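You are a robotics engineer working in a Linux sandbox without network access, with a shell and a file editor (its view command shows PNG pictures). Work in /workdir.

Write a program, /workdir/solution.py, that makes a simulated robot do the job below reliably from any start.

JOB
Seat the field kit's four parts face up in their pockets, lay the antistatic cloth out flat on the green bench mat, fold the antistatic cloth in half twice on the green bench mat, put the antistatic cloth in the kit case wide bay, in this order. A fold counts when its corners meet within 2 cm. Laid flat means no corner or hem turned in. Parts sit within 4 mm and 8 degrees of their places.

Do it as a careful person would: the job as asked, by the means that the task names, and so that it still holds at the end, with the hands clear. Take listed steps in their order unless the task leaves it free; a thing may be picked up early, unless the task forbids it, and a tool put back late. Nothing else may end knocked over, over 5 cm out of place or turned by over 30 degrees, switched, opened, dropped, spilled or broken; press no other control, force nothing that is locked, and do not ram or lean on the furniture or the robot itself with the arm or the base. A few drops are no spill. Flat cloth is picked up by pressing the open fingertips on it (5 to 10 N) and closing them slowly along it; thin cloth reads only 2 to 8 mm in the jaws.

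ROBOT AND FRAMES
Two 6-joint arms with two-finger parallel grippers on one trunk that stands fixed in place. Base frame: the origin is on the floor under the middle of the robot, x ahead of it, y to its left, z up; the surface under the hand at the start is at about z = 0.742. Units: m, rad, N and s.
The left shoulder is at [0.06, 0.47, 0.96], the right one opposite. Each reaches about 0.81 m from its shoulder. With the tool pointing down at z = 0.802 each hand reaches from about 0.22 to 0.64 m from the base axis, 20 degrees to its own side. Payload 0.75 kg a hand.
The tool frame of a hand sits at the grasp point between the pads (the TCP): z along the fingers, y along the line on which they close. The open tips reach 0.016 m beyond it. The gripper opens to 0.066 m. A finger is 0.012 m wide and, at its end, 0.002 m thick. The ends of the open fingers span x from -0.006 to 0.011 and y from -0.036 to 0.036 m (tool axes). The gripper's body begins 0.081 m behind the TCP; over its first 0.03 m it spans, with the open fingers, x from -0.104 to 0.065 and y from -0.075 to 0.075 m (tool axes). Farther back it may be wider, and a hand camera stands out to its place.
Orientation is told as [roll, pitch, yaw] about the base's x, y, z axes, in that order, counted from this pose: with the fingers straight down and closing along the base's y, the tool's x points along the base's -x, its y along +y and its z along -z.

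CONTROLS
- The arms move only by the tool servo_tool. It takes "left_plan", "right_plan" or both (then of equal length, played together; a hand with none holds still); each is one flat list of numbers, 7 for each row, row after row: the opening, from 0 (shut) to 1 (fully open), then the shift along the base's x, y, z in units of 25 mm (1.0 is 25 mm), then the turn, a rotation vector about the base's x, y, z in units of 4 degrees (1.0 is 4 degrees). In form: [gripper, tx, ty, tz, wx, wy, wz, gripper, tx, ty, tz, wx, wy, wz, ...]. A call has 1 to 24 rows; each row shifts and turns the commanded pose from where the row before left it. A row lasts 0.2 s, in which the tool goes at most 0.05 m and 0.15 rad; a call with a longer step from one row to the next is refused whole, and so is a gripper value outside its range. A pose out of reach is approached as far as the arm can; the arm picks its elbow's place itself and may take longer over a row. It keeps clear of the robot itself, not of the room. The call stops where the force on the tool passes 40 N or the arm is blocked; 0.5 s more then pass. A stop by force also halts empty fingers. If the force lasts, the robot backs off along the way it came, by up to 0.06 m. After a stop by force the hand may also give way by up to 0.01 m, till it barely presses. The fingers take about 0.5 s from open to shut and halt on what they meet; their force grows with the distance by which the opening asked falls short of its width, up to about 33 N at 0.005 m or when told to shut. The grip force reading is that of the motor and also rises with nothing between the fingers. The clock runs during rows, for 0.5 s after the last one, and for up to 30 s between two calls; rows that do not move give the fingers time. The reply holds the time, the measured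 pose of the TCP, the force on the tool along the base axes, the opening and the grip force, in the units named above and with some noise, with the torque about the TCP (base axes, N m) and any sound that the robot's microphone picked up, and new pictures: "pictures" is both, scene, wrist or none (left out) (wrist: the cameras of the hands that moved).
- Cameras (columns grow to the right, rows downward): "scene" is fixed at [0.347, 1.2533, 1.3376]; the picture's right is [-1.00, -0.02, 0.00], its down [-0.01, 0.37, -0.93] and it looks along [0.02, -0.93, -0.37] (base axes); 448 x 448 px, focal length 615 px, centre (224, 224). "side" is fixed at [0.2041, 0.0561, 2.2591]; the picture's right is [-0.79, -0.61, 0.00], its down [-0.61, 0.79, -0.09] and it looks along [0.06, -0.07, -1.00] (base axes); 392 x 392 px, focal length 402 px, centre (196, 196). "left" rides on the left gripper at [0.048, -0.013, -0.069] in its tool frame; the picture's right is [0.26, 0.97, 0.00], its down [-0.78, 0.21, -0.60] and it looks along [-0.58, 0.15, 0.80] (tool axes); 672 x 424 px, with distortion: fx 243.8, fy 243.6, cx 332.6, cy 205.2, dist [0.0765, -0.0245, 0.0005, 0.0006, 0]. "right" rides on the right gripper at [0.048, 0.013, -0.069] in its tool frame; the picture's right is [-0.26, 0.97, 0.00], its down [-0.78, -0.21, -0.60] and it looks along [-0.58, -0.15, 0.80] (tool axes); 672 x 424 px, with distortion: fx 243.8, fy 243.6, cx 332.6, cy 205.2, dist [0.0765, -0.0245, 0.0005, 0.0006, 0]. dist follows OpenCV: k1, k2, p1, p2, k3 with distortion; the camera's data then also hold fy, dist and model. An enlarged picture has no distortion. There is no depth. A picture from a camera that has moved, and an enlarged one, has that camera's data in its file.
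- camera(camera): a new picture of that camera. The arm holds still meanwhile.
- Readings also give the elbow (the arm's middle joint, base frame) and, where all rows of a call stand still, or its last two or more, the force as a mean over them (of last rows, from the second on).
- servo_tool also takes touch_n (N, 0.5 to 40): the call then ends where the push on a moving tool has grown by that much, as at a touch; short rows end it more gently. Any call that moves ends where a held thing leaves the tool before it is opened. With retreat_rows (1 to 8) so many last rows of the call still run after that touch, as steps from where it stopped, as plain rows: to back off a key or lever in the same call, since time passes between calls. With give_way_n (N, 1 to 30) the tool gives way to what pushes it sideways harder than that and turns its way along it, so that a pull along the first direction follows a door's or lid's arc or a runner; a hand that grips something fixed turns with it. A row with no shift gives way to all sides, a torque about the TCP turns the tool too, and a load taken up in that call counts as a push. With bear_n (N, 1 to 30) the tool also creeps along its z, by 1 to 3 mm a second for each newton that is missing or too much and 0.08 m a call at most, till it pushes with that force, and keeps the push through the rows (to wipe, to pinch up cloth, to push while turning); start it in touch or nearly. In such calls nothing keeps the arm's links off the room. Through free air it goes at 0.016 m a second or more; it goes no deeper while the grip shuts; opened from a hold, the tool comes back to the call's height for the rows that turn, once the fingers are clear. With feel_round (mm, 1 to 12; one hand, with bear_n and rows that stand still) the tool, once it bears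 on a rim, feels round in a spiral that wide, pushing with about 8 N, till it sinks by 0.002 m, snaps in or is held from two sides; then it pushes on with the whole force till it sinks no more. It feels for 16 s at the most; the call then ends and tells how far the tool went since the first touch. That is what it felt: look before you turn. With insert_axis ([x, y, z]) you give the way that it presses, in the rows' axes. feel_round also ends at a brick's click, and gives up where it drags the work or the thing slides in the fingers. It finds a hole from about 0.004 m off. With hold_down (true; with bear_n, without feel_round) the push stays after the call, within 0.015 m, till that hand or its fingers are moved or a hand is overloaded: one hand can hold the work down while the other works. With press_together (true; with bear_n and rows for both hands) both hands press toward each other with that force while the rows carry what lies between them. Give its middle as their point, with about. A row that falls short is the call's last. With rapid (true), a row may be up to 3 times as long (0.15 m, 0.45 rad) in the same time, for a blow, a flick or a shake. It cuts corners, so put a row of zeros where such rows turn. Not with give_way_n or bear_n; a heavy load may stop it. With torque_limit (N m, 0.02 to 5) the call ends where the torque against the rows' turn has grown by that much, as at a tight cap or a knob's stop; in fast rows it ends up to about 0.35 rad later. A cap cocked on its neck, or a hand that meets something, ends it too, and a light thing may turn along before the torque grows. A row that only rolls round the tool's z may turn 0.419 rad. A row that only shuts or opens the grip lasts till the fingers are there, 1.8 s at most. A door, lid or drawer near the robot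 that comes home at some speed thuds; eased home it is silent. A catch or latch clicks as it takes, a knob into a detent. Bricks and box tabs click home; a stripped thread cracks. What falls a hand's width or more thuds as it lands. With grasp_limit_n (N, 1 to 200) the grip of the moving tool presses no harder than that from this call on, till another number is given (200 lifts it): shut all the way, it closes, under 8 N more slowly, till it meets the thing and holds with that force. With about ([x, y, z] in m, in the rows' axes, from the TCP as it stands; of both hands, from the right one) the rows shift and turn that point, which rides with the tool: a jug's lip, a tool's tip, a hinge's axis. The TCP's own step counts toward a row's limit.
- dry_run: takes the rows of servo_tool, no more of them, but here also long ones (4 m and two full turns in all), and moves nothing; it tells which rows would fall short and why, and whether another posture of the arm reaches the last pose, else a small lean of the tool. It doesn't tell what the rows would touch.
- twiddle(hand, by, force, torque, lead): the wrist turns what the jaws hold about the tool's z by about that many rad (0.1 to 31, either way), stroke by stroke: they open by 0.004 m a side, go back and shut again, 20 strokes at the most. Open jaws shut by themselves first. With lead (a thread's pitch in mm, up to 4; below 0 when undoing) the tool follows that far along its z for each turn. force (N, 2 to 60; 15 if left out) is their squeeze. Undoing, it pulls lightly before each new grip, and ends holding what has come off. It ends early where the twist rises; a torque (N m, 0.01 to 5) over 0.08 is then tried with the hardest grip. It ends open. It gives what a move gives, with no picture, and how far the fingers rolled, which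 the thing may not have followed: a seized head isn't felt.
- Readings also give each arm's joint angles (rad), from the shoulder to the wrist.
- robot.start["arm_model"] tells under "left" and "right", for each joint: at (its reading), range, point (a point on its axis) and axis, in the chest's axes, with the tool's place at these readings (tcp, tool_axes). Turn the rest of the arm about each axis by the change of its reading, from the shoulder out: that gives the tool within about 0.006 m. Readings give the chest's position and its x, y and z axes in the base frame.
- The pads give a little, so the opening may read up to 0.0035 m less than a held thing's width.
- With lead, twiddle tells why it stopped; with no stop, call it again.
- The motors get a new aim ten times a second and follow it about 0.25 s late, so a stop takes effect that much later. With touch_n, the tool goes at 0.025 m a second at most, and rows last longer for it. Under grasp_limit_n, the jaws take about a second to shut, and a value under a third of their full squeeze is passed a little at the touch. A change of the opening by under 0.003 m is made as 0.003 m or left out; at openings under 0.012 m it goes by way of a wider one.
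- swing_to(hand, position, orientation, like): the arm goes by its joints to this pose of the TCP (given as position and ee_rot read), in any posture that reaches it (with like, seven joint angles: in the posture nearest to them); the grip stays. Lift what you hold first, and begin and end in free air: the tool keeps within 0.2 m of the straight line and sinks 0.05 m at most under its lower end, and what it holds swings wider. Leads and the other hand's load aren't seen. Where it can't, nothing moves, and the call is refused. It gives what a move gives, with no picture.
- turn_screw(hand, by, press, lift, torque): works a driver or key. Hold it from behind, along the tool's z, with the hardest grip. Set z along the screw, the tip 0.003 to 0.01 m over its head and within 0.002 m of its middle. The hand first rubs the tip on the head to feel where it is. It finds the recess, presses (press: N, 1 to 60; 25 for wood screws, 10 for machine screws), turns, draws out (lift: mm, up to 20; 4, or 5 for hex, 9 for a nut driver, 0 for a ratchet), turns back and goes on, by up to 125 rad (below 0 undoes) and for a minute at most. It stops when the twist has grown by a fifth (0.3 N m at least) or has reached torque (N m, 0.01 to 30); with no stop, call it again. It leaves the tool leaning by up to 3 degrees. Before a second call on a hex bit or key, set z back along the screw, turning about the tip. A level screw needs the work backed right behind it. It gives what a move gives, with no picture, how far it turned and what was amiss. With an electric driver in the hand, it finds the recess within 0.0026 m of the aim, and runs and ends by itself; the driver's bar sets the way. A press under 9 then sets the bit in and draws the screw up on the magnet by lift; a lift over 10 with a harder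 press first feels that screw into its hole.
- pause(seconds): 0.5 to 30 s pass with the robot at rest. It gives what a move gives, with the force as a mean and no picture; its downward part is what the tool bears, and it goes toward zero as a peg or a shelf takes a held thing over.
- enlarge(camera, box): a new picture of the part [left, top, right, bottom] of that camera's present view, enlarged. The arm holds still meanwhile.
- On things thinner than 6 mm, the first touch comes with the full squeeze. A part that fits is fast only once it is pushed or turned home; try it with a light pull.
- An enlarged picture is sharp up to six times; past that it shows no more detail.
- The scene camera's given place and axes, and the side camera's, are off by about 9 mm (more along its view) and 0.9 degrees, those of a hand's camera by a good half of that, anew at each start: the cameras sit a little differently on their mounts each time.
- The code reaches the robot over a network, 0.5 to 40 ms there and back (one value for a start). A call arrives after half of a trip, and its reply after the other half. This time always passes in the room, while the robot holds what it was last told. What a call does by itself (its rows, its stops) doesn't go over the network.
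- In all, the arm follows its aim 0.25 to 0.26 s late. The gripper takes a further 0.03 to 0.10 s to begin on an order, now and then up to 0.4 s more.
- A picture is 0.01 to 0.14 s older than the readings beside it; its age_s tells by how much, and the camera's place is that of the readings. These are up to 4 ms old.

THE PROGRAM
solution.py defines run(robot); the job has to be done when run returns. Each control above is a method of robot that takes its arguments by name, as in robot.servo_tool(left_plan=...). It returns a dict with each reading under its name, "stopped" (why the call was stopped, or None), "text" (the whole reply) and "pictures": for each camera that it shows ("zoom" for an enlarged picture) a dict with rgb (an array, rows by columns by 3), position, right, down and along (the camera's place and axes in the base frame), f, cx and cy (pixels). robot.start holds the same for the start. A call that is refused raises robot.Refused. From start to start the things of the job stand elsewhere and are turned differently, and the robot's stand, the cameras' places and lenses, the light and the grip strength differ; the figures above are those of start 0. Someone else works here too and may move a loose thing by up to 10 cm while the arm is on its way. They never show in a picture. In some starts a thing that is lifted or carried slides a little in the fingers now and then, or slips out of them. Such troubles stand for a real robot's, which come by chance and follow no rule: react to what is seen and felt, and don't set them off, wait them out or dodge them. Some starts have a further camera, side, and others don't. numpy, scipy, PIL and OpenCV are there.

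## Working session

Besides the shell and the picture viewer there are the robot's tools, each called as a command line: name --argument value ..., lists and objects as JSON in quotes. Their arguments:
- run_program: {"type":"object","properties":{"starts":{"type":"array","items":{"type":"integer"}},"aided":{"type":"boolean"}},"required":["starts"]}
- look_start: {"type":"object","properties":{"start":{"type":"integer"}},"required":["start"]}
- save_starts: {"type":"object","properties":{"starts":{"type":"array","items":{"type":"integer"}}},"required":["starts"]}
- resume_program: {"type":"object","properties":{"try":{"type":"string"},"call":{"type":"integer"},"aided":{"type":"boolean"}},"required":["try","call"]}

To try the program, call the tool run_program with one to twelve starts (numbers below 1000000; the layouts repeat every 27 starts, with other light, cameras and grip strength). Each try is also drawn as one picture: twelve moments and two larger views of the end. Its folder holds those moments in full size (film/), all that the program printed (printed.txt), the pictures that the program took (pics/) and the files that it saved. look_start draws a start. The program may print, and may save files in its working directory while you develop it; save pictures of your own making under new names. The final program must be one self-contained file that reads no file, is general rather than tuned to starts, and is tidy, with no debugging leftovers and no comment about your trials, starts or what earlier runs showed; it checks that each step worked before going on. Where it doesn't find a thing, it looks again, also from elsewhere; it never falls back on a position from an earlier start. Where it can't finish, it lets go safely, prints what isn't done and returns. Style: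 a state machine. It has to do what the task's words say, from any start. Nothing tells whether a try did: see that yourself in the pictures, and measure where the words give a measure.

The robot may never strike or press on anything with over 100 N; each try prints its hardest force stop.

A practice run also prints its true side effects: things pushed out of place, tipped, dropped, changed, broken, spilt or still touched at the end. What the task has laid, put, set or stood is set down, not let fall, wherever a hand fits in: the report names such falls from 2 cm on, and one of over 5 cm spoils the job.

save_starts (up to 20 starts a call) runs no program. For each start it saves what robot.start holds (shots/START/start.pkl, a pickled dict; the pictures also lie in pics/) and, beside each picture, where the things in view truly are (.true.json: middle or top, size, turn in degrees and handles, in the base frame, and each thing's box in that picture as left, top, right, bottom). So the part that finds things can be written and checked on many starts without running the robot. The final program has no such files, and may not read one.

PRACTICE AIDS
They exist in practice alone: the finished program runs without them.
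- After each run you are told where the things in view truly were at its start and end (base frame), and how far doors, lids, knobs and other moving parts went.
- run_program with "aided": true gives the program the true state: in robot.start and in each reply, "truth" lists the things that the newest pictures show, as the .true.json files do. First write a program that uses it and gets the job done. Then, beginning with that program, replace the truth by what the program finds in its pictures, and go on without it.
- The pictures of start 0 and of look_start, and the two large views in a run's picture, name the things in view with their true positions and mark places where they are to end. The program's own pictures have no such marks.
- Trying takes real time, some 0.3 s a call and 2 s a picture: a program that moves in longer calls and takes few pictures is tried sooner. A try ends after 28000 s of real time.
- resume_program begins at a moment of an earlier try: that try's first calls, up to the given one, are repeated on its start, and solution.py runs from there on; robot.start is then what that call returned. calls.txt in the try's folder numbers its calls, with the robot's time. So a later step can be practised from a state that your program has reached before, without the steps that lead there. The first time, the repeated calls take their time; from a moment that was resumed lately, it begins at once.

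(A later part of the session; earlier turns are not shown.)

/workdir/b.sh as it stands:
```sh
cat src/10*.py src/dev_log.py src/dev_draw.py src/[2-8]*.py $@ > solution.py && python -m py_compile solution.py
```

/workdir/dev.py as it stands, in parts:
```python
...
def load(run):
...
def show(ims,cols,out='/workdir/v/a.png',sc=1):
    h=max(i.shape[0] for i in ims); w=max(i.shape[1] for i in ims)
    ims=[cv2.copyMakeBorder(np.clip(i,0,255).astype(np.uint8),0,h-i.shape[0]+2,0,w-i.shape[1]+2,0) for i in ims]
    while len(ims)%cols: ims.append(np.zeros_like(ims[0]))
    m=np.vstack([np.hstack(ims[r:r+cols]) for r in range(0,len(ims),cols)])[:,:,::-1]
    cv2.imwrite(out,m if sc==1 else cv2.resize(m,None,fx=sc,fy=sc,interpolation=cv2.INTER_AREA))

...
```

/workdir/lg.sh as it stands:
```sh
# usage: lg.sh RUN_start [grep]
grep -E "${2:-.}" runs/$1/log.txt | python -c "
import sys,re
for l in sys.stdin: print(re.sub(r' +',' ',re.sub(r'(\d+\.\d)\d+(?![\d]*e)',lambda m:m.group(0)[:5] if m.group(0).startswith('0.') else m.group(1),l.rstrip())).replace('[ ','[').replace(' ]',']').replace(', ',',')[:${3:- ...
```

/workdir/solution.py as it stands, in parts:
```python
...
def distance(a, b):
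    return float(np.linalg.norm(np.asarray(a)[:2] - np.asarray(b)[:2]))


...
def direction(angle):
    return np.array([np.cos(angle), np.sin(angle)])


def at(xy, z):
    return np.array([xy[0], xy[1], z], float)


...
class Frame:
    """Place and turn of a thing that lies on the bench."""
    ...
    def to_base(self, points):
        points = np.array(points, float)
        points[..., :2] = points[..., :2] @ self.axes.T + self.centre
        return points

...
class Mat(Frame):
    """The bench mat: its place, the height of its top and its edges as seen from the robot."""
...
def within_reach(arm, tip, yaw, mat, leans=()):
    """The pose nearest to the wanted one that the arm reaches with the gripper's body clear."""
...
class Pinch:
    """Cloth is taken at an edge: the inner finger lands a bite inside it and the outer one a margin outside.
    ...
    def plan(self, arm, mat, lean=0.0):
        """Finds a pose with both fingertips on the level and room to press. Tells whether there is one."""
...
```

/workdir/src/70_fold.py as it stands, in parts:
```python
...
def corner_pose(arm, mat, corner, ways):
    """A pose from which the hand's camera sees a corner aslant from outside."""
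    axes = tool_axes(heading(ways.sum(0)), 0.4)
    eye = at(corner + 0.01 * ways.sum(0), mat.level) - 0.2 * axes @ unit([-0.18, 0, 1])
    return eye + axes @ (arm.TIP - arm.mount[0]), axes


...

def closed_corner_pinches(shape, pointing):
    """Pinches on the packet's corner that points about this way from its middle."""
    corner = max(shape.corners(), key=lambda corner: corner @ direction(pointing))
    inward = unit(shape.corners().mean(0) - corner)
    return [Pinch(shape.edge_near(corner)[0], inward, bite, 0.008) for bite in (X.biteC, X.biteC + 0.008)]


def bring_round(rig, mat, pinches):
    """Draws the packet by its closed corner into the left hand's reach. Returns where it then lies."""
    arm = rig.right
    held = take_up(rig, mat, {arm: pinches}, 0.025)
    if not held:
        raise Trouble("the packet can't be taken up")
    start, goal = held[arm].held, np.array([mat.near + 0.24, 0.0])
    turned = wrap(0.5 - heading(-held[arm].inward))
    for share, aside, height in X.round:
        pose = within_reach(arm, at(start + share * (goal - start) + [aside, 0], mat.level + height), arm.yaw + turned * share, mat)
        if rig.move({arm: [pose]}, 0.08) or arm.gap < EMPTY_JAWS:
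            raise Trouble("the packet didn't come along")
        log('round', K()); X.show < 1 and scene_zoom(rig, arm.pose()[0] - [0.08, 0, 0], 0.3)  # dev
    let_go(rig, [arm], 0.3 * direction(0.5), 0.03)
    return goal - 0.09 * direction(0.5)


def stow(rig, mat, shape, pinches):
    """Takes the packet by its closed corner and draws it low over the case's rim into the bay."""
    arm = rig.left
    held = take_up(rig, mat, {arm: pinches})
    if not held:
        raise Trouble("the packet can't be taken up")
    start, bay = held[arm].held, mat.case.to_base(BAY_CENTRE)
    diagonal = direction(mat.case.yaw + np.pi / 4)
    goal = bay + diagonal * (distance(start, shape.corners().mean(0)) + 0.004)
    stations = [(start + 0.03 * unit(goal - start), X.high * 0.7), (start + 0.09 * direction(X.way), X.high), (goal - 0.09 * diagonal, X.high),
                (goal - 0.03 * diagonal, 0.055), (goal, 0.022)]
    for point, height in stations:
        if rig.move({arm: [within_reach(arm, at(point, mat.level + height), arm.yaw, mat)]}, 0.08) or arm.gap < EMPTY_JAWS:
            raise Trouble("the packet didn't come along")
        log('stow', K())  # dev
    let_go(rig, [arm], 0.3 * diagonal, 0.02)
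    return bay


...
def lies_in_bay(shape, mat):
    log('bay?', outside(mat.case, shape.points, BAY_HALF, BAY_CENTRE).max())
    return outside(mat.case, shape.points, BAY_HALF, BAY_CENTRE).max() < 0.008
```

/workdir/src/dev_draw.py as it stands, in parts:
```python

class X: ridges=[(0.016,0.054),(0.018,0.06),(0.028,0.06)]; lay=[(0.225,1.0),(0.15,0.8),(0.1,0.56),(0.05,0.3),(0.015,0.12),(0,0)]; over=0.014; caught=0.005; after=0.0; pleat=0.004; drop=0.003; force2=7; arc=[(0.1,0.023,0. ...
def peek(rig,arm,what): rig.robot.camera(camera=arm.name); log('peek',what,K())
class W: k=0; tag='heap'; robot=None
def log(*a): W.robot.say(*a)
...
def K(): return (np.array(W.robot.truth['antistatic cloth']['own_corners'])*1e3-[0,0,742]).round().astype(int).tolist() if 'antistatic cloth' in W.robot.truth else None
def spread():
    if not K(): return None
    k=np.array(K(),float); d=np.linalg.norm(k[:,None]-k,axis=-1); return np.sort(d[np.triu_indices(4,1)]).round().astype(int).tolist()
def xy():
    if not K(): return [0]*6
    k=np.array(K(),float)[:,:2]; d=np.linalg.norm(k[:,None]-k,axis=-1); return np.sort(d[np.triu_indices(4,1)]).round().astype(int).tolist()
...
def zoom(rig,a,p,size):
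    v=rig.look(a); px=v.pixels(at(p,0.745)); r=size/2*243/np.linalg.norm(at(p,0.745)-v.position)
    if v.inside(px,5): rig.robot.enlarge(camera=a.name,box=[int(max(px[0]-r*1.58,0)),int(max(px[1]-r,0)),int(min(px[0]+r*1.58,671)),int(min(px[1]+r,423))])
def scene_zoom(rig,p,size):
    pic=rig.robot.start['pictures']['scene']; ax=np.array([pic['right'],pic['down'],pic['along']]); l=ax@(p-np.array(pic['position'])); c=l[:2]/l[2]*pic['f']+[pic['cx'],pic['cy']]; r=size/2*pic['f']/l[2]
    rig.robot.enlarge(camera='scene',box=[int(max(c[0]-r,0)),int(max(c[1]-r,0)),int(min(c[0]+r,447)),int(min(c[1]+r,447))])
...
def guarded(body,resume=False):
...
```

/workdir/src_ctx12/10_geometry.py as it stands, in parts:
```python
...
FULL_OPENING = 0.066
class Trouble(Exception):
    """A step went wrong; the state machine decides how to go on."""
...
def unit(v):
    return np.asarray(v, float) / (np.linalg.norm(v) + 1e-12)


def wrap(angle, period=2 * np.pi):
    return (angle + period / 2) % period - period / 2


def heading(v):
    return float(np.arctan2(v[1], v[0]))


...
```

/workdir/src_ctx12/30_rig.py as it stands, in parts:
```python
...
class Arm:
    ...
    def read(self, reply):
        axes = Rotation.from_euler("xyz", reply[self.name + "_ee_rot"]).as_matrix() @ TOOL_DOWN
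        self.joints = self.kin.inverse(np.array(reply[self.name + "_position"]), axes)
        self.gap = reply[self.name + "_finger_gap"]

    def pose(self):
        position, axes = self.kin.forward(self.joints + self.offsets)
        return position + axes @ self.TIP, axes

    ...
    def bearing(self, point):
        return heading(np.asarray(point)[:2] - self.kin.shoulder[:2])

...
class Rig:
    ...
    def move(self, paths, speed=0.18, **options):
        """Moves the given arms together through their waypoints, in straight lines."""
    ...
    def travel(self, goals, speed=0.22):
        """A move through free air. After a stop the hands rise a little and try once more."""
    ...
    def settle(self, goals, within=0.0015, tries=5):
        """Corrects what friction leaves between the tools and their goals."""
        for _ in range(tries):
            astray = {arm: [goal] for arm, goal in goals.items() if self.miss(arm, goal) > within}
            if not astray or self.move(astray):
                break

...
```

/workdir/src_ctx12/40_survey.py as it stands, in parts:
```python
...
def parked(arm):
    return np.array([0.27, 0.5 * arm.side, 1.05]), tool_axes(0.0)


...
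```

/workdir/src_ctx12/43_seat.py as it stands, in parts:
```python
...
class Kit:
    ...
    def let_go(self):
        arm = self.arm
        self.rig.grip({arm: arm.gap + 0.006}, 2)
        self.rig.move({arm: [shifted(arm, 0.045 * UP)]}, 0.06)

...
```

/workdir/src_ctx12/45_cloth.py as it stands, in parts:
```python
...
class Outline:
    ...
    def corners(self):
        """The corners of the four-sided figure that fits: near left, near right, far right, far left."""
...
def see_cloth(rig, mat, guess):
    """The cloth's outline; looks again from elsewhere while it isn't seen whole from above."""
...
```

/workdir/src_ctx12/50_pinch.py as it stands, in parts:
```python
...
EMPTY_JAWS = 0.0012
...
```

```bash
cd /workdir; for s in 3 16 20 1 4 17 11; do sh lg.sh 072_start$s 'RES (F2|BR)|AFTER' 220; done; python fo.py 072 3 8 9 16 17 19 20 1 4 11
```

```text
480 t589 AFTER [-4. 0. -4. 5.8]
492 t597 RES F2 [[324,-85,4],[330,-85,3],[330,-84,1],[327,-94,16]] [[325,-93],[321,-263],[495,-269],[501,-98]] 0.25
537 t644 RES BR [[371,-122,1],[371,-115,2],[374,-119,1],[378,-120,14]] [[457,-6],[352,-131],[549,-136],[541,51]] 0.165
332 t402 AFTER [-0.5 0. 4. 11.]
344 t410 RES F2 [[355,-89,2],[359,-89,1],[362,-98,11],[357,-86,10]] [[361,-85],[366,-260],[535,-252],[531,-82]] 0.247
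388 t461 RES BR [[430,-147,1],[428,-144,1],[439,-144,8],[426,-144,4]] [[461,-42],[418,-149],[607,-140],[585,48]] 0.185
377 t438 AFTER [-2.4 1.5 3.5 12.5]
389 t445 RES F2 [[314,-93,1],[316,-99,8],[315,-94,4],[312,-94,2]] [[317,-92],[301,-262],[474,-276],[488,-104]] 0.248
436 t492 RES BR [[370,-130,1],[380,-128,7],[369,-126,4],[369,-126,2]] [[396,-67],[361,-132],[548,-143],[546,60]] 0.177
394 t483 AFTER [-1.5 -2. 3.5 1.]
406 t491 RES F2 [[317,-97,1],[320,-110,19],[321,-98,8],[317,-100,9]] [[320,-93],[316,-265],[487,-270],[494,-97]] 0.25
450 t536 RES BR [[388,-147,1],[400,-145,15],[388,-143,8],[390,-147,8]] [[417,-51],[380,-146],[570,-133],[540,56]] 0.18
340 t425 AFTER [0. 1. 4. 12.]
352 t432 RES F2 [[325,-93,6],[323,-93,1],[328,-122,20],[323,-92,8]] [[326,-90],[316,-263],[490,-268],[493,-96]] 0.247
398 t480 RES BR [[384,-139,3],[385,-140,1],[396,-142,17],[382,-140,4]] [[414,-40],[370,-144],[557,-137],[537,55]] 0.183
512 t627 AFTER [-2. -0.5 4.5 8.]
524 t634 RES F2 [[330,-83,1],[328,-86,1],[332,-83,14],[339,-105,19]] [[335,-85],[317,-257],[488,-273],[503,-104]] 0.246
568 t680 RES BR [[372,-124,1],[371,-116,2],[368,-113,9],[389,-109,22]] [[475,-3],[354,-125],[549,-140],[559,55]] 0.166
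355 t436 AFTER [-2. -5. 7. 5.5]
367 t443 RES F2 [[291,-97,12],[294,-86,1],[285,-104,1],[312,-88,1]] [[292,-89],[294,-265],[467,-252],[470,-97]] 0.243
412 t489 RES BR [[399,-150,8],[384,-150,1],[407,-158,1],[386,-138,1]] [[389,17],[392,-158],[566,-140],[553,34]] 0.247
== 3
flat z [2 8 7 1] held [-0.0002,-0.0153][-0.0015,0.0162]
  see l[0,5] r[0,0] true L[-9,4] z1,7 R[-3,-5] z6,9
    rub l [12  0] [13  0] dz-11    rub r [12  0] [13  0] dz-15
  see l[9,2] r[11,0] true L[2,6] z1,10 R[7,-6] z9,5
    rub l [-5  7] [-3  8] dz-13    rub r [-8  5] [-7  6] dz-15
  see l[7,2] r[1,4] true L[0,2] z1,9 R[-5,1] z8,10
  over 0.010
  taken [-7, 3, 5] z 31  placed [0,-3,10] [-4,-5,23] [3,-15,27]  open [0,-1,3] [-6,-1,4] [-3,-10,16]  F2 [0,-1,3] [-6,-1,4] [-3,-10,16]
== 8
flat z [ 7  1 21  2] held [0.0025,-0.0157][0.0009,0.019]
  see l[24,4] r[4,8] true L[44,3] z1,2 R[-17,-4] z1,12
    rub l [-24  -2] [-24  -2] dz-13    rub r [ 2 -4] [ 3 -5] dz-13
  see l[8,0] r[5,6] true L[25,6] z1,3 R[-18,-4] z1,13
    rub l [-6 -4] [-4 -4] dz-13    rub r [-1 -6] [-1 -5] dz-13
  see l[2,4] r[0,3] true L[16,10] z1,3 R[-19,-10] z1,16
  over 0.015
  taken [-23, 4, 29] z 1  placed [13,-11,2] [-1,-8,19] [21,-36,10]  open [11,-15,3] [-1,-3,7] [24,-33,17]  F2 [11,-15,3] [-1,-3,7] [24,-33,17]
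== 9
flat z [10  1  1  5] held [-0.0045,-0.0226][-0.0003,0.0171]
  see l[24,0] r[16,9] true L[30,-14] z6,1 R[8,10] z2,6
    rub l [-22  -9] [-23 -10] dz-13    rub r [-11 -11] [-12 -11] dz-14
  see l[0,3] r[0,0] true L[-3,-1] z4,4 R[-9,-2] z1,6
    rub l [0 8] [-2  7] dz-13    rub r [0 6] [0 8] dz-14
  see l[0,0] r[0,13] true L[-5,-13] z3,4 R[-15,11] z2,5
    rub l [  0 -14] [  4 -13] dz-13    rub r [  1 -16] [  1 -16] dz-14
  see l[0,0] r[0,1] true L[-2,-4] z3,3 R[-15,1] z2,6
  over 0.019
  taken [-9, 10, 23] z 12  placed [-45,-57,1] [-44,-36,23] [5,-284,6]  open [-45,-57,1] [-37,-33,13] [5,-284,6]  F2 [-45,-57,1] [-37,-33,13] [5,-284,6]
  ST [36,-38,3] [13,-4,10] [213,15,17]
== 16
flat z [3 1 1 1] held [-0.0033,-0.0219][-0.0025,0.0176]
  see l[25,0] r[16,8] true L[32,-6] z1,1 R[11,13] z0,2
    rub l [-24  -8] [-24  -9] dz-11    rub r [-11 -10] [-13  -9] dz-13
  see l[4,4] r[3,0] true L[-1,3] z1,2 R[-4,4] z-1,0
    rub l [-1 10] [-4  8] dz-11    rub r [0 8] [1 8] dz-13
  see l[3,0] r[3,5] true L[-2,-3] z1,1 R[-6,10] z1,1
  over 0.017
  taken [-1, -2, 19] z 13  placed [-3,0,2] [1,-5,23] [4,-14,15]  open [-4,0,2] [-2,3,10] [3,-9,11]  F2 [-4,0,2] [-2,3,10] [3,-9,11]
== 17
flat z [3 1 9 1] held [-0.0022,-0.0157][-0.0018,0.0182]
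  see l[11,9] r[0,3] true L[13,10] z1,3 R[-1,-5] z1,6
    rub r [12 -1] [11  1] dz-14
  see l[10,10] r[10,0] true L[11,11] z1,3 R[11,-11] z1,5
    rub l [-6 19] [-8 17] dz-13    rub r [-7 17] [-7 19] dz-13
  see l[3,0] r[0,11] true L[3,-2] z1,1 R[-6,9] z1,8
    rub l [ -1 -11] [  1 -10] dz-13    rub r [  0 -13] [  0 -13] dz-13
  see l[3,0] r[0,3] true L[5,6] z1,3 R[-8,-1] z1,8
  over 0.000
  taken [-18, 2, 12] z 19  placed [-5,-1,1] [-7,-9,18] [9,-20,13]  open [-2,-3,1] [2,0,14] [9,-22,19]  F2 [-2,-3,1] [2,0,14] [9,-22,19]
== 19
flat z [ 9  1 12 19] held [0.0086,-0.0135][0.0005,0.0123]
  see l[20,0] r[5,18] true L[25,-24] z1,1 R[8,36] z3,22
    rub l [-19 -21] [-17 -20] dz-13    rub r [  1 -22] [  1 -24] dz-13
  see l[5,4] r[4,0] true L[2,-3] z1,10 R[8,13] z-1,21
    rub l [-3  9] [-4  7] dz-13    rub r [0 7] [0 6] dz-13
  see l[3,0] r[0,4] true L[-1,-9] z1,11 R[3,21] z2,21
  over 0.021
  taken [3, 20, 34] z 2  placed [-127,-120,-21] [-26,-82,26] [14,-334,2]  open [-128,-119,-21] [-24,-87,8] [13,-333,-1]  F2 [-128,-119,-21] [-24,-87,8] [13,-333,-1]
== 20
flat z [ 5  1  1 10] held [0.0007,-0.0165][0.0026,0.0177]
  see l[28,4] r[29,0] true L[27,9] z1,3 R[26,-7] z16,11
    rub l [-25  11] [-23  13] dz-12    rub r [-26   9] [-25  10] dz-14
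  see l[4,0] r[0,6] true L[2,-2] z1,1 R[0,7] z8,14
  over 0.000
  taken [-9, 9, -1] z 35  placed [1,1,2] [2,-5,19] [10,-9,26]  open [-2,-1,2] [1,-1,4] [2,-6,8]  F2 [-2,-1,2] [1,-1,4] [2,-6,8]
== 1
flat z [10  7  8  1] held [0.0018,-0.0149][-0.0016,0.015]
  see l[0,4] r[0,0] true L[0,5] z1,10 R[0,-3] z1,3
    rub l [12  0] [10  0] dz-12    rub r [12  0] [6 2] dz-14
  see l[0,6] r[0,0] true L[6,6] z1,9 R[6,-4] z1,3
    rub l [12  0] [16  4] dz-12    rub r [12  0] [11  2] dz-14
  see l[22,0] r[16,4] true L[27,0] z1,8 R[17,3] z1,3
    rub l [-20  -1] [-20   0] dz-13    rub r [-12  -3] [-13  -3] dz-13
  see l[4,0] r[0,0] true L[5,1] z1,10 R[1,1] z1,3
  over 0.008
  taken [-5, 9, 18] z 7  placed [3,-3,11] [2,-7,20] [1,-17,20]  open [0,-3,9] [4,-1,8] [3,-13,19]  F2 [0,-3,9] [4,-1,8] [3,-13,19]
== 4
flat z [12  8  1  1] held [0.0028,-0.013][0.0017,0.0169]
  see l[14,0] r[0,12] true L[24,-11] z1,10 R[-2,13] z-1,2
    rub r [12  0] [11  2] dz-13
  see l[14,0] r[10,10] true L[22,-9] z1,11 R[8,10] z-1,2
    rub l [-11 -10] [-12 -10] dz-14    rub r [ -6 -12] [ -6 -12] dz-13
  see l[3,3] r[4,0] true L[2,5] z1,8 R[2,-2] z-1,1
    rub l [0 8] [-2  7] dz-14    rub r [-1  6] [-3  8] dz-13
  see l[1,0] r[0,5] true L[2,-1] z1,7 R[-3,5] z-1,2
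  over 0.015
  taken [-14, 2, 13] z 19  placed [3,1,5] [0,-14,24] [17,-32,19]  open [2,0,6] [0,1,8] [5,-29,20]  F2 [2,0,6] [0,1,8] [5,-29,20]
== 11
flat z [ 1  1  4 12] held [-0.003,-0.0196][-0.0017,0.0172]
  see l[27,0] r[32,6] true L[23,0] z1,3 R[35,11] z8,14
    rub l [-23  -3] [-24  -4] dz-13    rub r [-31  -5] [-30  -4] dz-13
  see l[0,0] r[0,0] true L[-12,3] z1,1 R[1,8] z7,15
  over 0.007
  taken [3, 2, 9] z 24  placed [-27,-16,1] [-11,-4,29] [-14,-12,25]  open [-27,-16,1] [-18,2,1] [-21,-9,12]  F2 [-27,-16,1] [-18,2,1] [-21,-9,12]
  ST [20,-15,13] [-1,-11,3] [10,-12,11]
```

```bash
cd /workdir; python - <<'E'
import cv2,numpy as np,re
rows=[]
for s in (3,16,20,1,4,17):
    L=open(f'runs/072_start{s}/log.txt').read()
    ks=[int(re.search(r'SEEN (\d+) %s'%t,L).group(1)) for t in ('F2','BR')]
    rows.append(np.vstack([cv2.imread(f'runs/072_start{s}/m{k:02d}.png')[100:340,60:310] for k in ks]))
cv2.imwrite('v/a.png',np.hstack(rows))
E
cat zz.py; ls runs/072_start20/pics | tail -30 | tr '\n' ' '
```

```text
from dev import *
# zz.py COLS WIDTH RUN... : all enlargements of the runs
ims=[]; w=int(sys.argv[2])
for run in sys.argv[3:]:
    L,extra=pickle.load(open('runs/%s/log.pkl'%run,'rb'))
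    for n,kw,r in L:
        if n=='enlarge':
            im=cv2.imdecode(r['pictures']['zoom']['rgb'],1); im=im[im.shape[0]//7:-im.shape[0]//5] if kw['camera']=='scene' else im[::-1,::-1]
            ims.append(cv2.resize(np.float32(im),(w,int(w*0.65)),interpolation=cv2.INTER_AREA))
show(ims,int(sys.argv[1]))
480_right.json 480_right.png 482_right.json 482_right.png 483_zoom.json 483_zoom.png 515_left.json 515_left.png 518_right.json 518_right.png 521_right.json 521_right.png 551_left.json 551_left.png 554_right.json 554_right.png 558_right.json 558_right.png 589_left.json 589_left.png 592_right.json 592_right.png 595_right.json 595_right.png 630_left.json 630_left.png 633_right.json 633_right.png 636_right.json 636_right.png 
```

View /workdir/v/a.png

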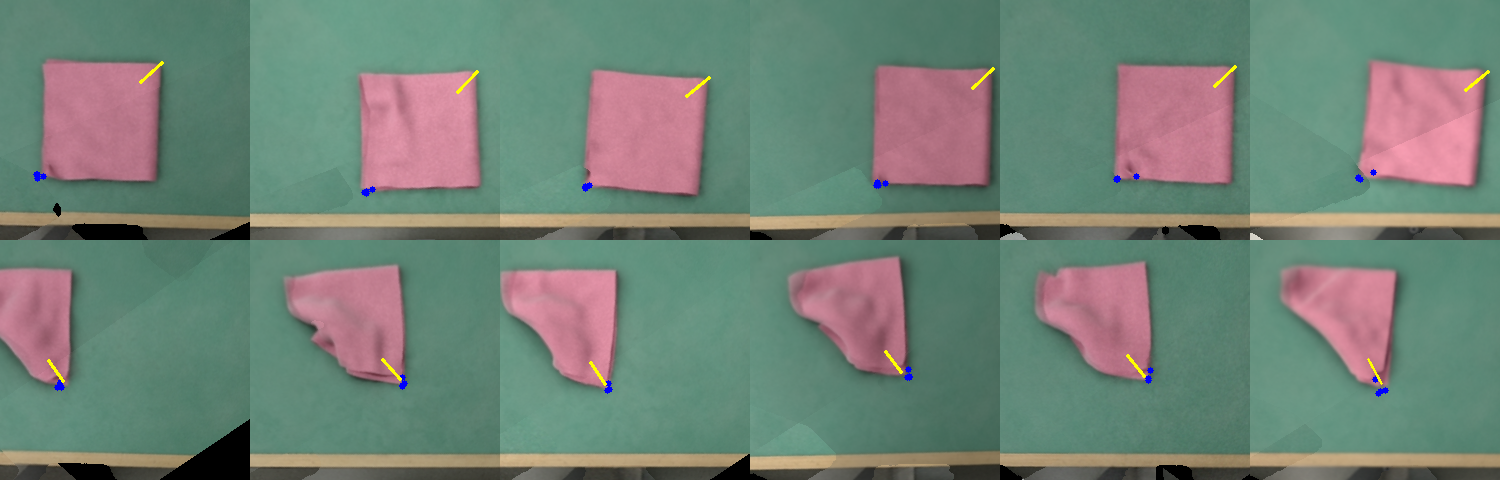

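```bash
cd /workdir; cat > z2.py <<'E'
from dev import *
# z2.py COLS WIDTH SEL RUN... : chosen enlargements (SEL = comma list of indices among enlargements / 'T' = right picture after take)
ims=[]; w=int(sys.argv[2])
for sel in sys.argv[3].split(','):
  for run in sys.argv[4:]:
    L,extra=pickle.load(open('runs/%s/log.pkl'%run,'rb'))
    if sel=='T':
        t=int(re.search(r'(\d+) t\d+ taken',open('runs/%s/log.txt'%run).read()).group(1)); r=[r for n,kw,r in L[:t+1] if n=='camera' and kw['camera']=='right'][-1]
        im=cv2.imdecode(r['pictures']['right']['rgb'],1)[110:290,200:477][::-1,::-1]
    else:
        n,kw,r=[x for x in L if x[0]=='enlarge'][int(sel)]
        im=cv2.imdecode(r['pictures']['zoom']['rgb'],1); im=im[im.shape[0]//7:-im.shape[0]//5] if kw['camera']=='scene' else im[::-1,::-1]
    ims.append(cv2.resize(np.float32(im),(w,int(w*0.65)),interpolation=cv2.INTER_AREA))
show(ims,int(sys.argv[1]))
E
sed -i 's/^from dev import \*/from dev import *\nimport re/' z2.py; python z2.py 6 260 T,1 072_start{4,17,8,3,1,20}
```

```text
(no output)
```

View /workdir/v/a.png

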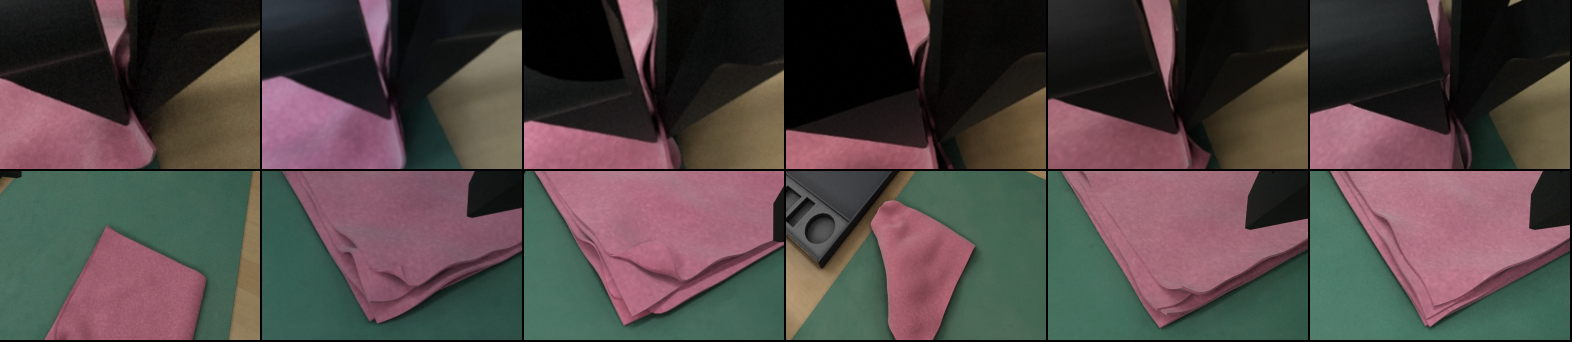

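```bash
cd /workdir; sed -i "s/n,kw,r=\[x for x in L if x\[0\]=='enlarge'\]\[int(sel)\]/n,kw,r=[x for x in L if x[0]=='enlarge' and (sel!='L' or x[1]['camera']=='left')][int(sel.replace('L','0'))]/" z2.py; python z2.py 3 420 L 072_start{4,17,8,3,16,11}; for s in 4 17 8 3 16 20 1 11; do sh lg.sh 072_start$s 'slid right' 200 | grep ' 7 0.002'; done;  sh lg.sh 072_start4 'overhang|taken|arc|placed|open ' 200
```

```text
316 t393 slid right -0.000 0.012 0.014 across 0.000 7 0.002 0.021 [7,7,9,13]
488 t595 slid right -0.000 0.013 0.014 across -0.002 7 0.002 0.020 [4,13,14,13]
627 t782 slid right 0.000 0.012 0.014 across -0.000 7 0.002 0.020 [5,10,11,12]
454 t558 slid right -0.000 0.014 0.014 across -0.001 7 0.002 0.020 [7,8,9,14]
309 t371 slid right -0.0 0.018 0.014 across -0.004 7 0.002 0.020 [7,7,6,19]
354 t408 slid right -0.000 0.015 0.014 across -0.000 7 0.002 0.021 [5,3,14,16]
370 t451 slid right 0.000 0.009 0.014 across -0.000 7 0.002 0.020 [5,7,10,10]
329 t403 slid right 0.003 0.012 0.014 across -0.005 7 0.002 0.021 [10,8,12,13]
302 t372 overhang 0.015 [0.352 -0.323] [0.349 0.020] [[352,22,7],[350,21,1],[355,-327,-1],[352,-322,2]]
319 t395 taken 0.002 [[352,21,7],[350,21,1],[367,-310,19],[353,-308,32]]
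325 t404 arc 0.1 0.002 lean 0.11 [[326,-93,8],[324,-93,1],[348,-399,43],[338,-391,57]]
326 t406 arc 0.27 0.002 lean 0.31 [[326,-93,8],[324,-93,1],[404,-340,58],[404,-325,72]]
327 t408 arc 0.45 0.002 lean 0.48 [[326,-93,8],[324,-93,1],[442,-283,51],[452,-267,65]]
328 t409 arc 0.72 0.002 lean 0.53 [[326,-93,8],[324,-93,1],[434,-203,39],[437,-182,53]]
329 t411 arc 0.92 0.002 lean 0.53 [[326,-93,8],[324,-93,1],[390,-143,38],[384,-123,50]]
330 t412 arc 0.99 0.002 lean 0.65 [[326,-93,8],[324,-93,1],[348,-123,36],[335,-105,45]]
331 t413 arc 1 0.002 lean 0.69 [[327,-92,6],[323,-93,1],[340,-129,16],[324,-112,25]]
333 t415 placed [0.343 -0.111 0.755] [0.343 -0.112] [[326,-92,5],[323,-93,1],[340,-125,19],[323,-107,24]]
336 t418 open [[325,-93,6],[323,-93,1],[328,-122,20],[323,-92,8]]
```

View /workdir/v/a.png

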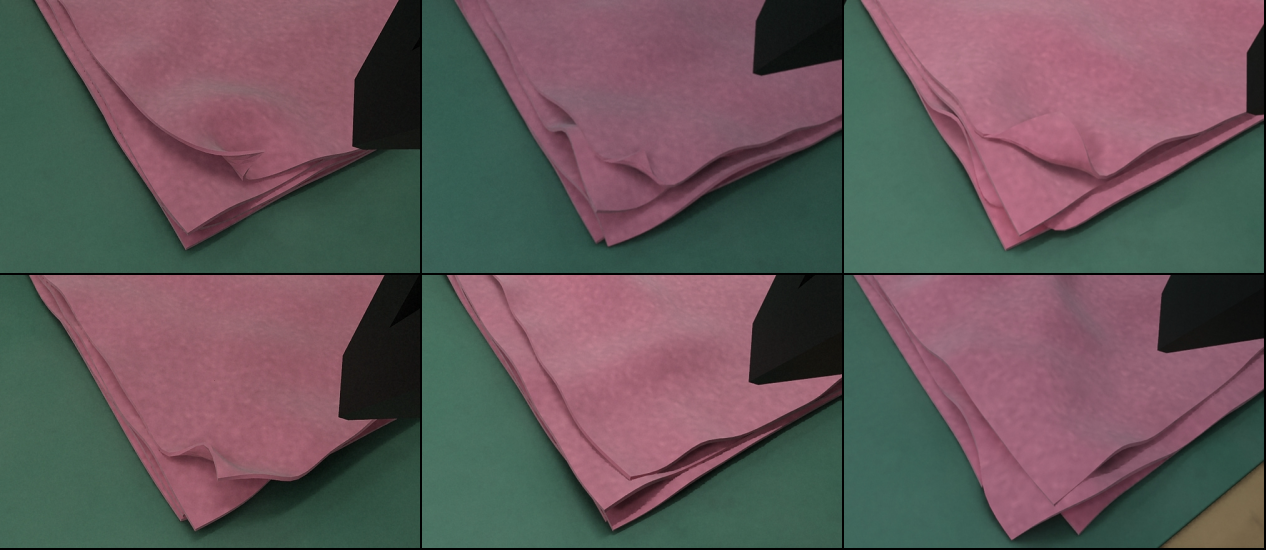

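```bash
cd /workdir; cat mkres.py; cat src/30_rig.py
```

```text
from dev import *
import base64,zlib
D=[]
for name in sys.argv[1:]:
    L,rig,V,extra=load(name)
    st={k:v for k,v in L[0][2].items() if k not in('text','truth')}; st['pictures']={c:{k:(v.tolist() if hasattr(v,'tolist') else v) for k,v in p.items() if k!='rgb'} for c,p in st['pictures'].items()}
    keys=np.array([[r['time'],*r['left_position'],*r['right_position']] for n,kw,r in L if 'left_position' in r],np.float32)
    D.append((name,keys,st,extra['mat'],{a.name:(a.offsets,a.mount,a.gains,np.packbits(a.fingers).tobytes(),a.fingers.shape) for a in rig.arms},{k:v for k,v in extra.items() if k not in('left','right','mat')}))
    print(name,[(i,n[0]) for i,(n,kw,r) in enumerate(L)][-6:])
open('res.py','w').write('''
def resumed(robot):
    import base64,zlib
    D=pickle.loads(zlib.decompress(base64.b64decode(%r)))
    r=robot.pause(seconds=0.5); key=np.array([r['time'],*r['left_position'],*r['right_position']])
    W.name,_,robot.start,m,A,W.more=min(D,key=lambda d:(abs(d[1]-key)@[0.001,1,1,1,1,1,1]).min()); rig=Rig(robot); log('resumed',W.name)
    for a in rig.arms:
        a.offsets,a.mount,a.gains,f,sh=A[a.name]; a.fingers=np.unpackbits(np.frombuffer(f,np.uint8))[:sh[0]*sh[1]].reshape(sh)>0
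        a.read(r); a.opening=FULL_OPENING if a.gap>0.06 else (0 if a.gap<0.01 else a.gap)
    return rig,Mat(*m)
'''%base64.b64encode(zlib.compress(pickle.dumps(D))))


# ---------------------------------------------------------------- arms

HAND_BALLS = np.array([[0, 0, -0.02, 0.015], [0, 0, -0.06, 0.035], [0, 0, -0.11, 0.045], [0, 0.05, -0.11, 0.032],
                       [0, -0.05, -0.11, 0.032], [-0.075, 0, -0.12, 0.038], [0.046, 0, -0.095, 0.025],
                       [0, 0, -0.165, 0.045], [0, 0, -0.215, 0.045]])

FINGER_TIP = np.array([[-0.0025, 0, 0.016], [0.0074, 0, 0.016], [0.0074, 0.002, 0.016]])
FINGER_ROOT = np.array([[-0.03, 0, -0.075], [0.024, 0, -0.05], [0.026, 0.05, -0.055]])


class Arm:
    """One arm. Poses are those of the point between the fingertips, corrected by the calibration."""

    TIP = np.array([0.0025, 0.0, TIP_LENGTH])
    SLACK = np.array([0.002, 0.008, 0.005, 0.003, 0.004, 0.002])

    def __init__(self, name, start):
        self.name = name
        self.side = 1 if name == "left" else -1
        self.kin = Kinematics(start["arm_model"][name], np.array(start["chest position"]))
        self.offsets = np.zeros(6)
        self.trail = np.zeros(6)
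        self.opening = FULL_OPENING
        self.yaw = 0.0
        self.gains = np.ones(3, np.float32)
        self.fingers = None
        self.read(start)
        position, axes = self.kin.forward(self.joints)
        eye, eye_axes = self.told_eye(start["pictures"][name])
        self.told_mount = (eye - position) @ axes, axes.T @ eye_axes
        self.mount = self.told_mount

    @staticmethod
    def told_eye(picture):
        axes = np.array([picture["right"], picture["down"], picture["along"]]).T
        return np.array(picture["position"]), Rotation.from_matrix(axes).as_matrix()

    def read(self, reply):
        axes = Rotation.from_euler("xyz", reply[self.name + "_ee_rot"]).as_matrix() @ TOOL_DOWN
        self.joints = self.kin.inverse(np.array(reply[self.name + "_position"]), axes)
        self.gap = reply[self.name + "_finger_gap"]

    def pose(self):
        position, axes = self.kin.forward(self.joints + self.offsets)
        return position + axes @ self.TIP, axes

    def joints_for(self, tip, axes):
        return self.kin.inverse(tip - axes @ self.TIP, axes) - self.offsets

    def reaches(self, tip, axes):
        return self.kin.allows(self.joints_for(tip, axes))

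    def bearing(self, point):
        return heading(np.asarray(point)[:2] - self.kin.shoulder[:2])

    def leaning(self, tip, yaw, least=0.0, most=0.8):
        """The most upright pose facing along yaw that reaches the point, or None."""
        for tilt in np.arange(least, most + 0.01, 0.05):
            if self.reaches(tip, tool_axes(yaw, tilt)):
                return tip, tool_axes(yaw, tilt)
        return None

    def joints_at(self, picture):
        eye, eye_axes = self.told_eye(picture)
        axes = eye_axes @ self.told_mount[1].T
        return self.kin.inverse(eye - axes @ self.told_mount[0], axes)

    def eye(self, joints):
        position, axes = self.kin.forward(joints + self.offsets)
        return position + axes @ self.mount[0], axes @ self.mount[1]

    def view(self, picture):
        view = View(picture, *self.eye(self.joints_at(picture)))
        view.rgb = view.rgb * self.gains
        view.hidden = self.fingers if self.gap > 0.06 and self.fingers is not None else self.finger_wedges(picture)
        return view

    def finger_wedges(self, picture):
        """The parts of a picture that the fingers may cover at their present gap."""
        view = View(picture, *self.mount)
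        mask = np.zeros(view.rgb.shape[:2], np.uint8)
        for side in (1, -1):
            points = (np.linspace(FINGER_TIP, FINGER_ROOT, 12).reshape(-1, 3) + [0, self.gap / 2, 0]) * [1, side, 1]
            cv2.fillConvexPoly(mask, cv2.convexHull(view.pixels(points).round().astype(np.int32)), 1)
        return grow(mask, 3)

    def rows(self, poses, opening):
        """Servo rows through the poses; each joint is led by the slack that it trails with."""
        joints = self.joints
        position, axes = self.kin.forward(joints + self.SLACK * self.trail)
        rows = []
        for pose in poses:
            wanted = joints if pose is None else self.joints_for(*pose)
            self.trail = np.clip(self.trail + (wanted - joints) / 0.003, -1, 1)
            joints = wanted
            next_position, next_axes = self.kin.forward(joints + self.SLACK * self.trail)
            shift, spin = next_position - position, turn_vector(next_axes @ axes.T)
            shift *= min(1, 0.049 / (np.linalg.norm(shift) + 1e-9))
            spin *= min(1, 0.148 / (np.linalg.norm(spin) + 1e-9))
            position, axes = position + shift, turn(spin) @ axes
            rows += [opening / FULL_OPENING, *(shift / 0.025), *(spin / np.radians(4))]
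        return [float(value) for value in rows]


def hand_gap(one, other):
    """The room between two grippers in these poses."""
    first, second = (tip + HAND_BALLS[:, :3] @ axes.T for tip, axes in (one, other))
    return (np.linalg.norm(first[:, None] - second, axis=-1) - HAND_BALLS[:, 3] - HAND_BALLS[:, 3:]).min()


class Rig:
    """Both arms and the calls that move them."""

    ROW_TIME = 0.2
    MOST_ROWS = 24

    def __init__(self, robot):
        self.robot = robot
        self.left, self.right = Arm("left", robot.start), Arm("right", robot.start)
        self.arms = self.left, self.right

    def play(self, poses, **options):
        """Plays equally long lists of poses (None: stand still). Returns why it stopped, or None."""
        done, setbacks = 0, 0
        while done < len(next(iter(poses.values()))):
            plans = {arm.name + "_plan": arm.rows(path[done:done + self.MOST_ROWS], arm.opening)
                     for arm, path in poses.items()}
            reply = self.robot.servo_tool(**plans, **options)
            for arm in self.arms:
                arm.read(reply)
            if not reply["stopped"]:
                short = re.search(r"out of reach[^\n]*? row (\d+)", reply["text"])
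                if short: log('SHORT', reply["text"][short.start():][:170].split('\n')[0].replace('approached as far as the arm can', ''))  # dev
                done += int(short.group(1)) if short else self.MOST_ROWS
                continue
            row = re.search(r"in row (\d+)", reply["stopped"])
            setbacks += 1
            if not row or setbacks > 2 or "left the tool" not in reply["stopped"]:
                return reply["stopped"]
            done += int(row.group(1)) - 1
        return None

    def shift(self, steps, **options):
        """Plays plain rows, each an opening, a shift and perhaps a turn of the commanded pose."""
        def row(opening, shift, spin=np.zeros(3)):
            return [float(value) for value in (opening / FULL_OPENING, *(shift / 0.025), *(spin / np.radians(4)))]
        reply = self.robot.servo_tool(**options, **{arm.name + "_plan": sum((row(*step) for step in rows), [])
                                                    for arm, rows in steps.items()})
        for arm in self.arms:
            arm.read(reply)
        for arm, rows in steps.items():
            arm.opening = rows[-1][0]
        return reply["stopped"]

    def move(self, paths, speed=0.18, **options):
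        """Moves the given arms together through their waypoints, in straight lines."""
        poses = {arm: [] for arm in paths}
        last = {arm: arm.pose() for arm in paths}
        for goals in zip(*paths.values()):
            steps = {arm: (goal[0] - last[arm][0], turn_vector(goal[1] @ last[arm][1].T))
                     for arm, goal in zip(paths, goals)}
            count = max(int(np.ceil(max(np.linalg.norm(shift) / (speed * self.ROW_TIME), np.linalg.norm(spin) / 0.12, 1)))
                        for shift, spin in steps.values())
            for (arm, (shift, spin)), goal in zip(steps.items(), goals):
                tip, axes = last[arm]
                poses[arm] += [(tip + shift * s, turn(spin * s) @ axes) for s in np.arange(1, count + 1) / count]
                last[arm] = goal
        return self.play(poses, **options)

    def travel(self, goals, speed=0.22):
        """A move through free air. After a stop the hands rise a little and try once more."""
        if self.move({arm: [goal] for arm, goal in goals.items()}, speed):
            steps = {arm: 0.03 * (UP - at(direction(arm.bearing(arm.pose()[0])), 0)) for arm in goals}
            self.move({arm: [(arm.pose()[0] + step, arm.pose()[1])] for arm, step in steps.items()})
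            stop = self.move({arm: [goal] for arm, goal in goals.items()}, speed / 2)
            if stop:
                raise Trouble("on the way: " + stop)

    def settle(self, goals, within=0.0015, tries=5):
        """Corrects what friction leaves between the tools and their goals."""
        for _ in range(tries):
            astray = {arm: [goal] for arm, goal in goals.items() if self.miss(arm, goal) > within}
            if not astray or self.move(astray):
                break

    def creep(self, arm, tip, ways):
        """Goes the last millimetres only forwards along the ways, so that no joint turns back against its friction."""
        for _ in range(10):
            left = np.maximum(ways @ (tip - arm.pose()[0]), 0)
            left *= left > [X.close, X.close, 0.001]
            if not left.any() or self.shift({arm: [(arm.opening, 0.6 * left @ ways)]}):
                break
        return tip - arm.pose()[0]

    @staticmethod
    def miss(arm, goal):
        tip, axes = arm.pose()
        return max(np.linalg.norm(goal[0] - tip), 0.08 * np.linalg.norm(turn_vector(goal[1] @ axes.T)))

    def grip(self, openings, rows=1, **options):
        for arm, opening in openings.items():
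            arm.opening = float(np.clip(opening, 0, FULL_OPENING))
        return self.play({arm: [None] * rows for arm in openings}, **options)

    def picture(self, arm):
        self.grip({arm: arm.opening})
        return self.robot.camera(camera=arm.name)["pictures"][arm.name]

    def look(self, arm):
        return arm.view(self.picture(arm))
```

```bash
cd /workdir; python mkres.py 072_start4 072_start17 072_start20 072_start16 >/dev/null; sh b.sh; cat > t1.py <<'E'
from dev import *
import solution as S
from solution import *
L,rig,V,extra=load('072_start4'); mat=Mat(*extra['mat']); mat.case=Frame(*mat.to_base([0.028,0.362]),mat.yaw)
for y in (-0.04,-0.02,0,0.02,0.04,0.06):
    out=[]
    xs=np.arange(0.45,0.75,0.01)
    ok=[x for x in xs if Pinch(np.array([x,y])+0.022*direction(0.9),-direction(0.9),0.036,0.008).plan(rig.left,mat)]
    def r(x):
        try: p=within_reach(rig.right,at([x,y],mat.level+0.012),0.9-np.pi/2+np.pi/2,mat); return distance(p[0],[x,y])<0.002
        except Trouble: return False
    print(y,max(ok),max(x for x in xs if r(x)))
E
python t1.py; sh lg.sh 072_start4 'round|slid right|^3[4-9]. .*P right' | tail -8; grep -n "^35[0-4]" runs/072_start4/calls.txt | cut -c1-80
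```

```text
-0.04 0.54 0.6600000000000001
-0.02 0.56 0.6400000000000001
0 0.5800000000000001 0.6300000000000001
0.02 0.5700000000000001 0.6100000000000001
0.04 0.5900000000000001 0.5900000000000001
0.06 0.6000000000000001 0.5700000000000001
384 t467 round [[354,-145,4],[353,-147,1],[368,-154,20],[352,-145,6]]
385 t469 round [[384,-140,2],[384,-142,1],[397,-145,19],[382,-141,4]]
386 t469 round [[384,-137,2],[385,-139,1],[397,-142,19],[382,-139,4]]
422 t509 slid right 0.004 0.008 0.02 across -0.000 5 0.002 0.042 [5,6,9,9,9,9]
460 t558 slid right 0.000 0.019 0.017 across 0.000 5 0.002 0.028 [3,9,12,15,19]
497 t613 slid right -0.000 0.015 0.017 across -0.002 5 0.002 0.028 [3,8,12,15,15]
532 t657 slid right 0.0 0.013 0.013 across 0.002 5 0.002 0.019 [4,5,10,13]
552 t684 slid right 0.000 0.015 0.017 across 0.004 5 0.002 0.027 [5,6,6,12,15]
350:350 431.4 s servo_tool
351:351 432.1 s servo_tool
352:352 432.2 s camera
353:353 433.3 s servo_tool
354:354 433.3 s camera
```

```bash
cd /workdir; python - <<'E'
s=open('src/70_fold.py').read()
a=s.index("    start, goal = held[arm].held, np.array([mat.near + 0.24, 0.0])"); b=s.index("def stow(")
s=s[:a]+'''    start, inward, goal, onward = held[arm].held, held[arm].inward, np.array([X.gx, 0.0]), direction(X.onward)
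    turned = wrap(heading(onward) - heading(-inward))
    stations = [(start + back * inward, height, 0) for back, height in X.rise]
    stations += [(goal - back * onward, height, turned) for back, height in X.fall]
    for point, height, twist in stations:
        if rig.move({arm: [within_reach(arm, at(point, mat.level + height), arm.yaw + twist, mat)]}, 0.1) or arm.gap < EMPTY_JAWS:
            raise Trouble("the packet didn't come along")
        log('round', K()); X.show < 1 and height > 0.1 and scene_zoom(rig, arm.pose()[0] - [0, 0, 0.12], 0.4)  # dev
    let_go(rig, [arm], 0.3 * onward, 0.03)
    return goal - 0.1 * onward


'''+s[b:]
s=s.replace("def closed_corner_pinches(",'''def stroke(rig, mat, arm, corner, outward, height):
    """Runs the shut fingers just over the packet and off its open corner, to uncurl the top layer."""
    arm.opening = 0.0
    yaw = arm.bearing(corner) + wrap(heading(outward) + np.pi / 2 - arm.bearing(corner), np.pi)
    above, start, end, clear = (within_reach(arm, at(corner + ahead * outward, mat.level + level), yaw, mat)
                                for ahead, level in ((-0.06, 0.05), (-0.06, height), (0.008, height), (0.015, 0.05)))
    rig.move({arm: [above, start]}, 0.15)
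    rig.settle({arm: start}, 0.0015, 3)
    log('stroke', height, arm.pose()[0] - start[0])
    rig.move({arm: [end]}, 0.04)
    log('stroked', arm.pose()[0] - end[0], K())
    rig.move({arm: [clear]}, 0.1)


def closed_corner_pinches(''')
open('src/70_fold.py','w').write(s)
s=open('src/dev_draw.py').read()
s=s.replace("class X: ","class X: gx=0.53; onward=1.0; rise=[(0.02,0.08),(0.07,0.16),(0.13,0.24)]; fall=[(0.235,0.24),(0.2,0.2),(0.13,0.13),(0.05,0.06),(0,0.012)]; ")
open('src/dev_draw.py','w').write(s)
open('o3m.py','w').write('''X.show=0.5
def body(rig,mat):
    L,R=rig.arms
    sh=see_cloth(rig,mat,np.array([0.41,-0.18])); c=sh.corners(); out=unit(c[0]-c.mean(0)); ways=np.array([unit(c[3]-c[0]),unit(c[1]-c[0])])
    rig.travel({R:parked(R)})
    for h in (0.012,0.008,0.005):
        stroke(rig,mat,L,c[0],out,h); L.opening=FULL_OPENING; rig.travel({L:corner_pose(L,mat,c[0],ways)}); zoom(rig,L,c[0]+0.03*ways.sum(0),0.1); log('after',K())
    sh=see_cloth(rig,mat,sh.centre)
    g=bring_round(rig,mat,closed_corner_pinches(sh,-0.8)); sh=see_cloth(rig,mat,g); zoom(rig,R,sh.centre,0.25); W.hist+=[sh.cover,xy()[-1],spread()[-1]]
    rig.travel({R:parked(R)}); g=stow(rig,mat,sh,closed_corner_pinches(sh,1.0)); sh=see_cloth(rig,mat,g); zoom(rig,L,sh.centre,0.3); W.hist+=[K(),xy()[-1],spread()[-1],lies_in_bay(sh,mat)]
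run=guarded(body,True)
''')
E
sh b.sh res.py o3m.py
```

```text
(no output)
```

resume_program --try "072_start4" --call 350 --aided true

```text
start 4: the program ran to its end; ended at 614 s after 161 calls; force stops 0; side effects: none; picture: runs/073_start4/film.png
truly, at the start (base frame, m): strap tester middle [0.316, 0.225, 0.757], turned 111.0 degrees; earthing block middle [0.443, 0.462, 0.759], turned -124.0 degrees; fuse pack middle [0.331, 0.481, 0.757], turned 179.0 degrees; cord reel middle [0.303, 0.305, 0.756], turned 123.0 degrees; antistatic cloth middle [0.511, -0.452, 0.757], its own corners [[0.38, -0.437, 0.741], [0.513, -0.388, 0.741], [0.569, -0.545, 0.741], [0.492, -0.563, 0.741]], 27% lying open; green bench mat top [0.5, -0.09, 0.742], turned -90.0 degrees; kit case wide bay top [0.565, 0.272, 0.744], turned -90.0 degrees; kit case middle [0.528, 0.272, 0.753], turned -180.0 degrees
truly, at the end (base frame, m): strap tester middle [0.316, 0.225, 0.757], turned 111.0 degrees; earthing block middle [0.443, 0.462, 0.759], turned -124.0 degrees; fuse pack middle [0.331, 0.481, 0.757], turned 179.0 degrees; cord reel middle [0.303, 0.305, 0.756], turned 123.0 degrees; antistatic cloth middle [0.584, 0.255, 0.756], its own corners [[0.543, 0.188, 0.746], [0.578, 0.194, 0.745], [0.554, 0.119, 0.753], [0.531, 0.124, 0.751]], 30% lying open; green bench mat top [0.5, -0.09, 0.742], turned -90.0 degrees; kit case wide bay top [0.565, 0.272, 0.744], turned -90.0 degrees; kit case middle [0.528, 0.272, 0.753], turned -180.0 degrees
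613.7 0.2509096368785748 89 90 [[543, 188, 4], [578, 194, 3], [554, 119, 11], [531, 124, 9]] 84 85 False
```

```bash
cd /workdir; R=$(ls runs | tail -1); echo $R; sh lg.sh $R 'stroke|after|round|stow|P |SHORT' 160; python zz.py 6 260 $R
```

```text
073_start4
15 t447 stroke 0.012 [0.000 -0.001 -0.000]
16 t450 stroked [-0.003 0.002 -0.009] [[321,-88,1],[323,-93,1],[288,-73,2],[305,-78,1]]
21 t455 after [[321,-88,2],[323,-93,1],[294,-82,8],[305,-78,1]]
25 t461 stroke 0.008 [-0.000 0.000 -0.004]
26 t463 stroked [-0.000 0.000 0.002] [[321,-88,2],[323,-93,1],[294,-82,8],[305,-78,1]]
31 t468 after [[321,-88,2],[323,-93,1],[294,-82,8],[305,-78,1]]
35 t474 stroke 0.005 [-0. 0.001 -0.002]
36 t477 stroked [-0.001 0.000 -0.002] [[312,-78,1],[323,-93,1],[255,-56,4],[280,-60,1]]
41 t482 after [[312,-78,1],[323,-93,1],[256,-58,5],[281,-60,1]]
73 t515 STOP stopped in row 1 (right hand): the held thing left the tool; the commanded pose is now the measured one
78 t520 P right scoop 0.036 tilt 0.04 0.003 OK
79 t521 round [[316,-79,1],[328,-93,1],[260,-63,7],[281,-61,1]]
80 t522 round [[353,-85,1],[389,-99,1],[263,-72,6],[284,-66,1]]
82 t524 round [[371,-96,59],[365,-108,76],[285,-90,9],[317,-82,1]]
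84 t527 round [[381,-177,59],[391,-185,77],[365,-253,8],[358,-221,1]]
86 t528 round [[403,-165,19],[411,-172,37],[362,-251,9],[361,-222,1]]
88 t530 round [[424,-164,1],[432,-173,13],[362,-250,10],[361,-222,3]]
90 t532 round [[424,-164,1],[443,-162,1],[406,-255,7],[381,-229,2]]
91 t533 round [[436,-150,1],[461,-133,2],[454,-223,12],[425,-218,4]]
95 t540 SHORT out of reach,: row 16 (row 16: joint 5 at its end (1 is at the shoulder); short by 0.016 m and 0.07 rad)
138 t590 P left scoop 0.036 tilt 0.55 0.003 OK
139 t592 stow [[446,-133,1],[481,-121,1],[466,-209,12],[437,-205,3]]
140 t594 stow [[486,-63,1],[524,-57,1],[500,-146,13],[471,-141,4]]
141 t597 stow [[524,140,14],[554,149,20],[557,72,14],[530,68,4]]
142 t598 stow [[534,170,4],[570,178,3],[545,99,8],[522,105,1]]
143 t600 stow [[544,189,4],[578,195,3],[555,118,12],[531,123,10]]
```

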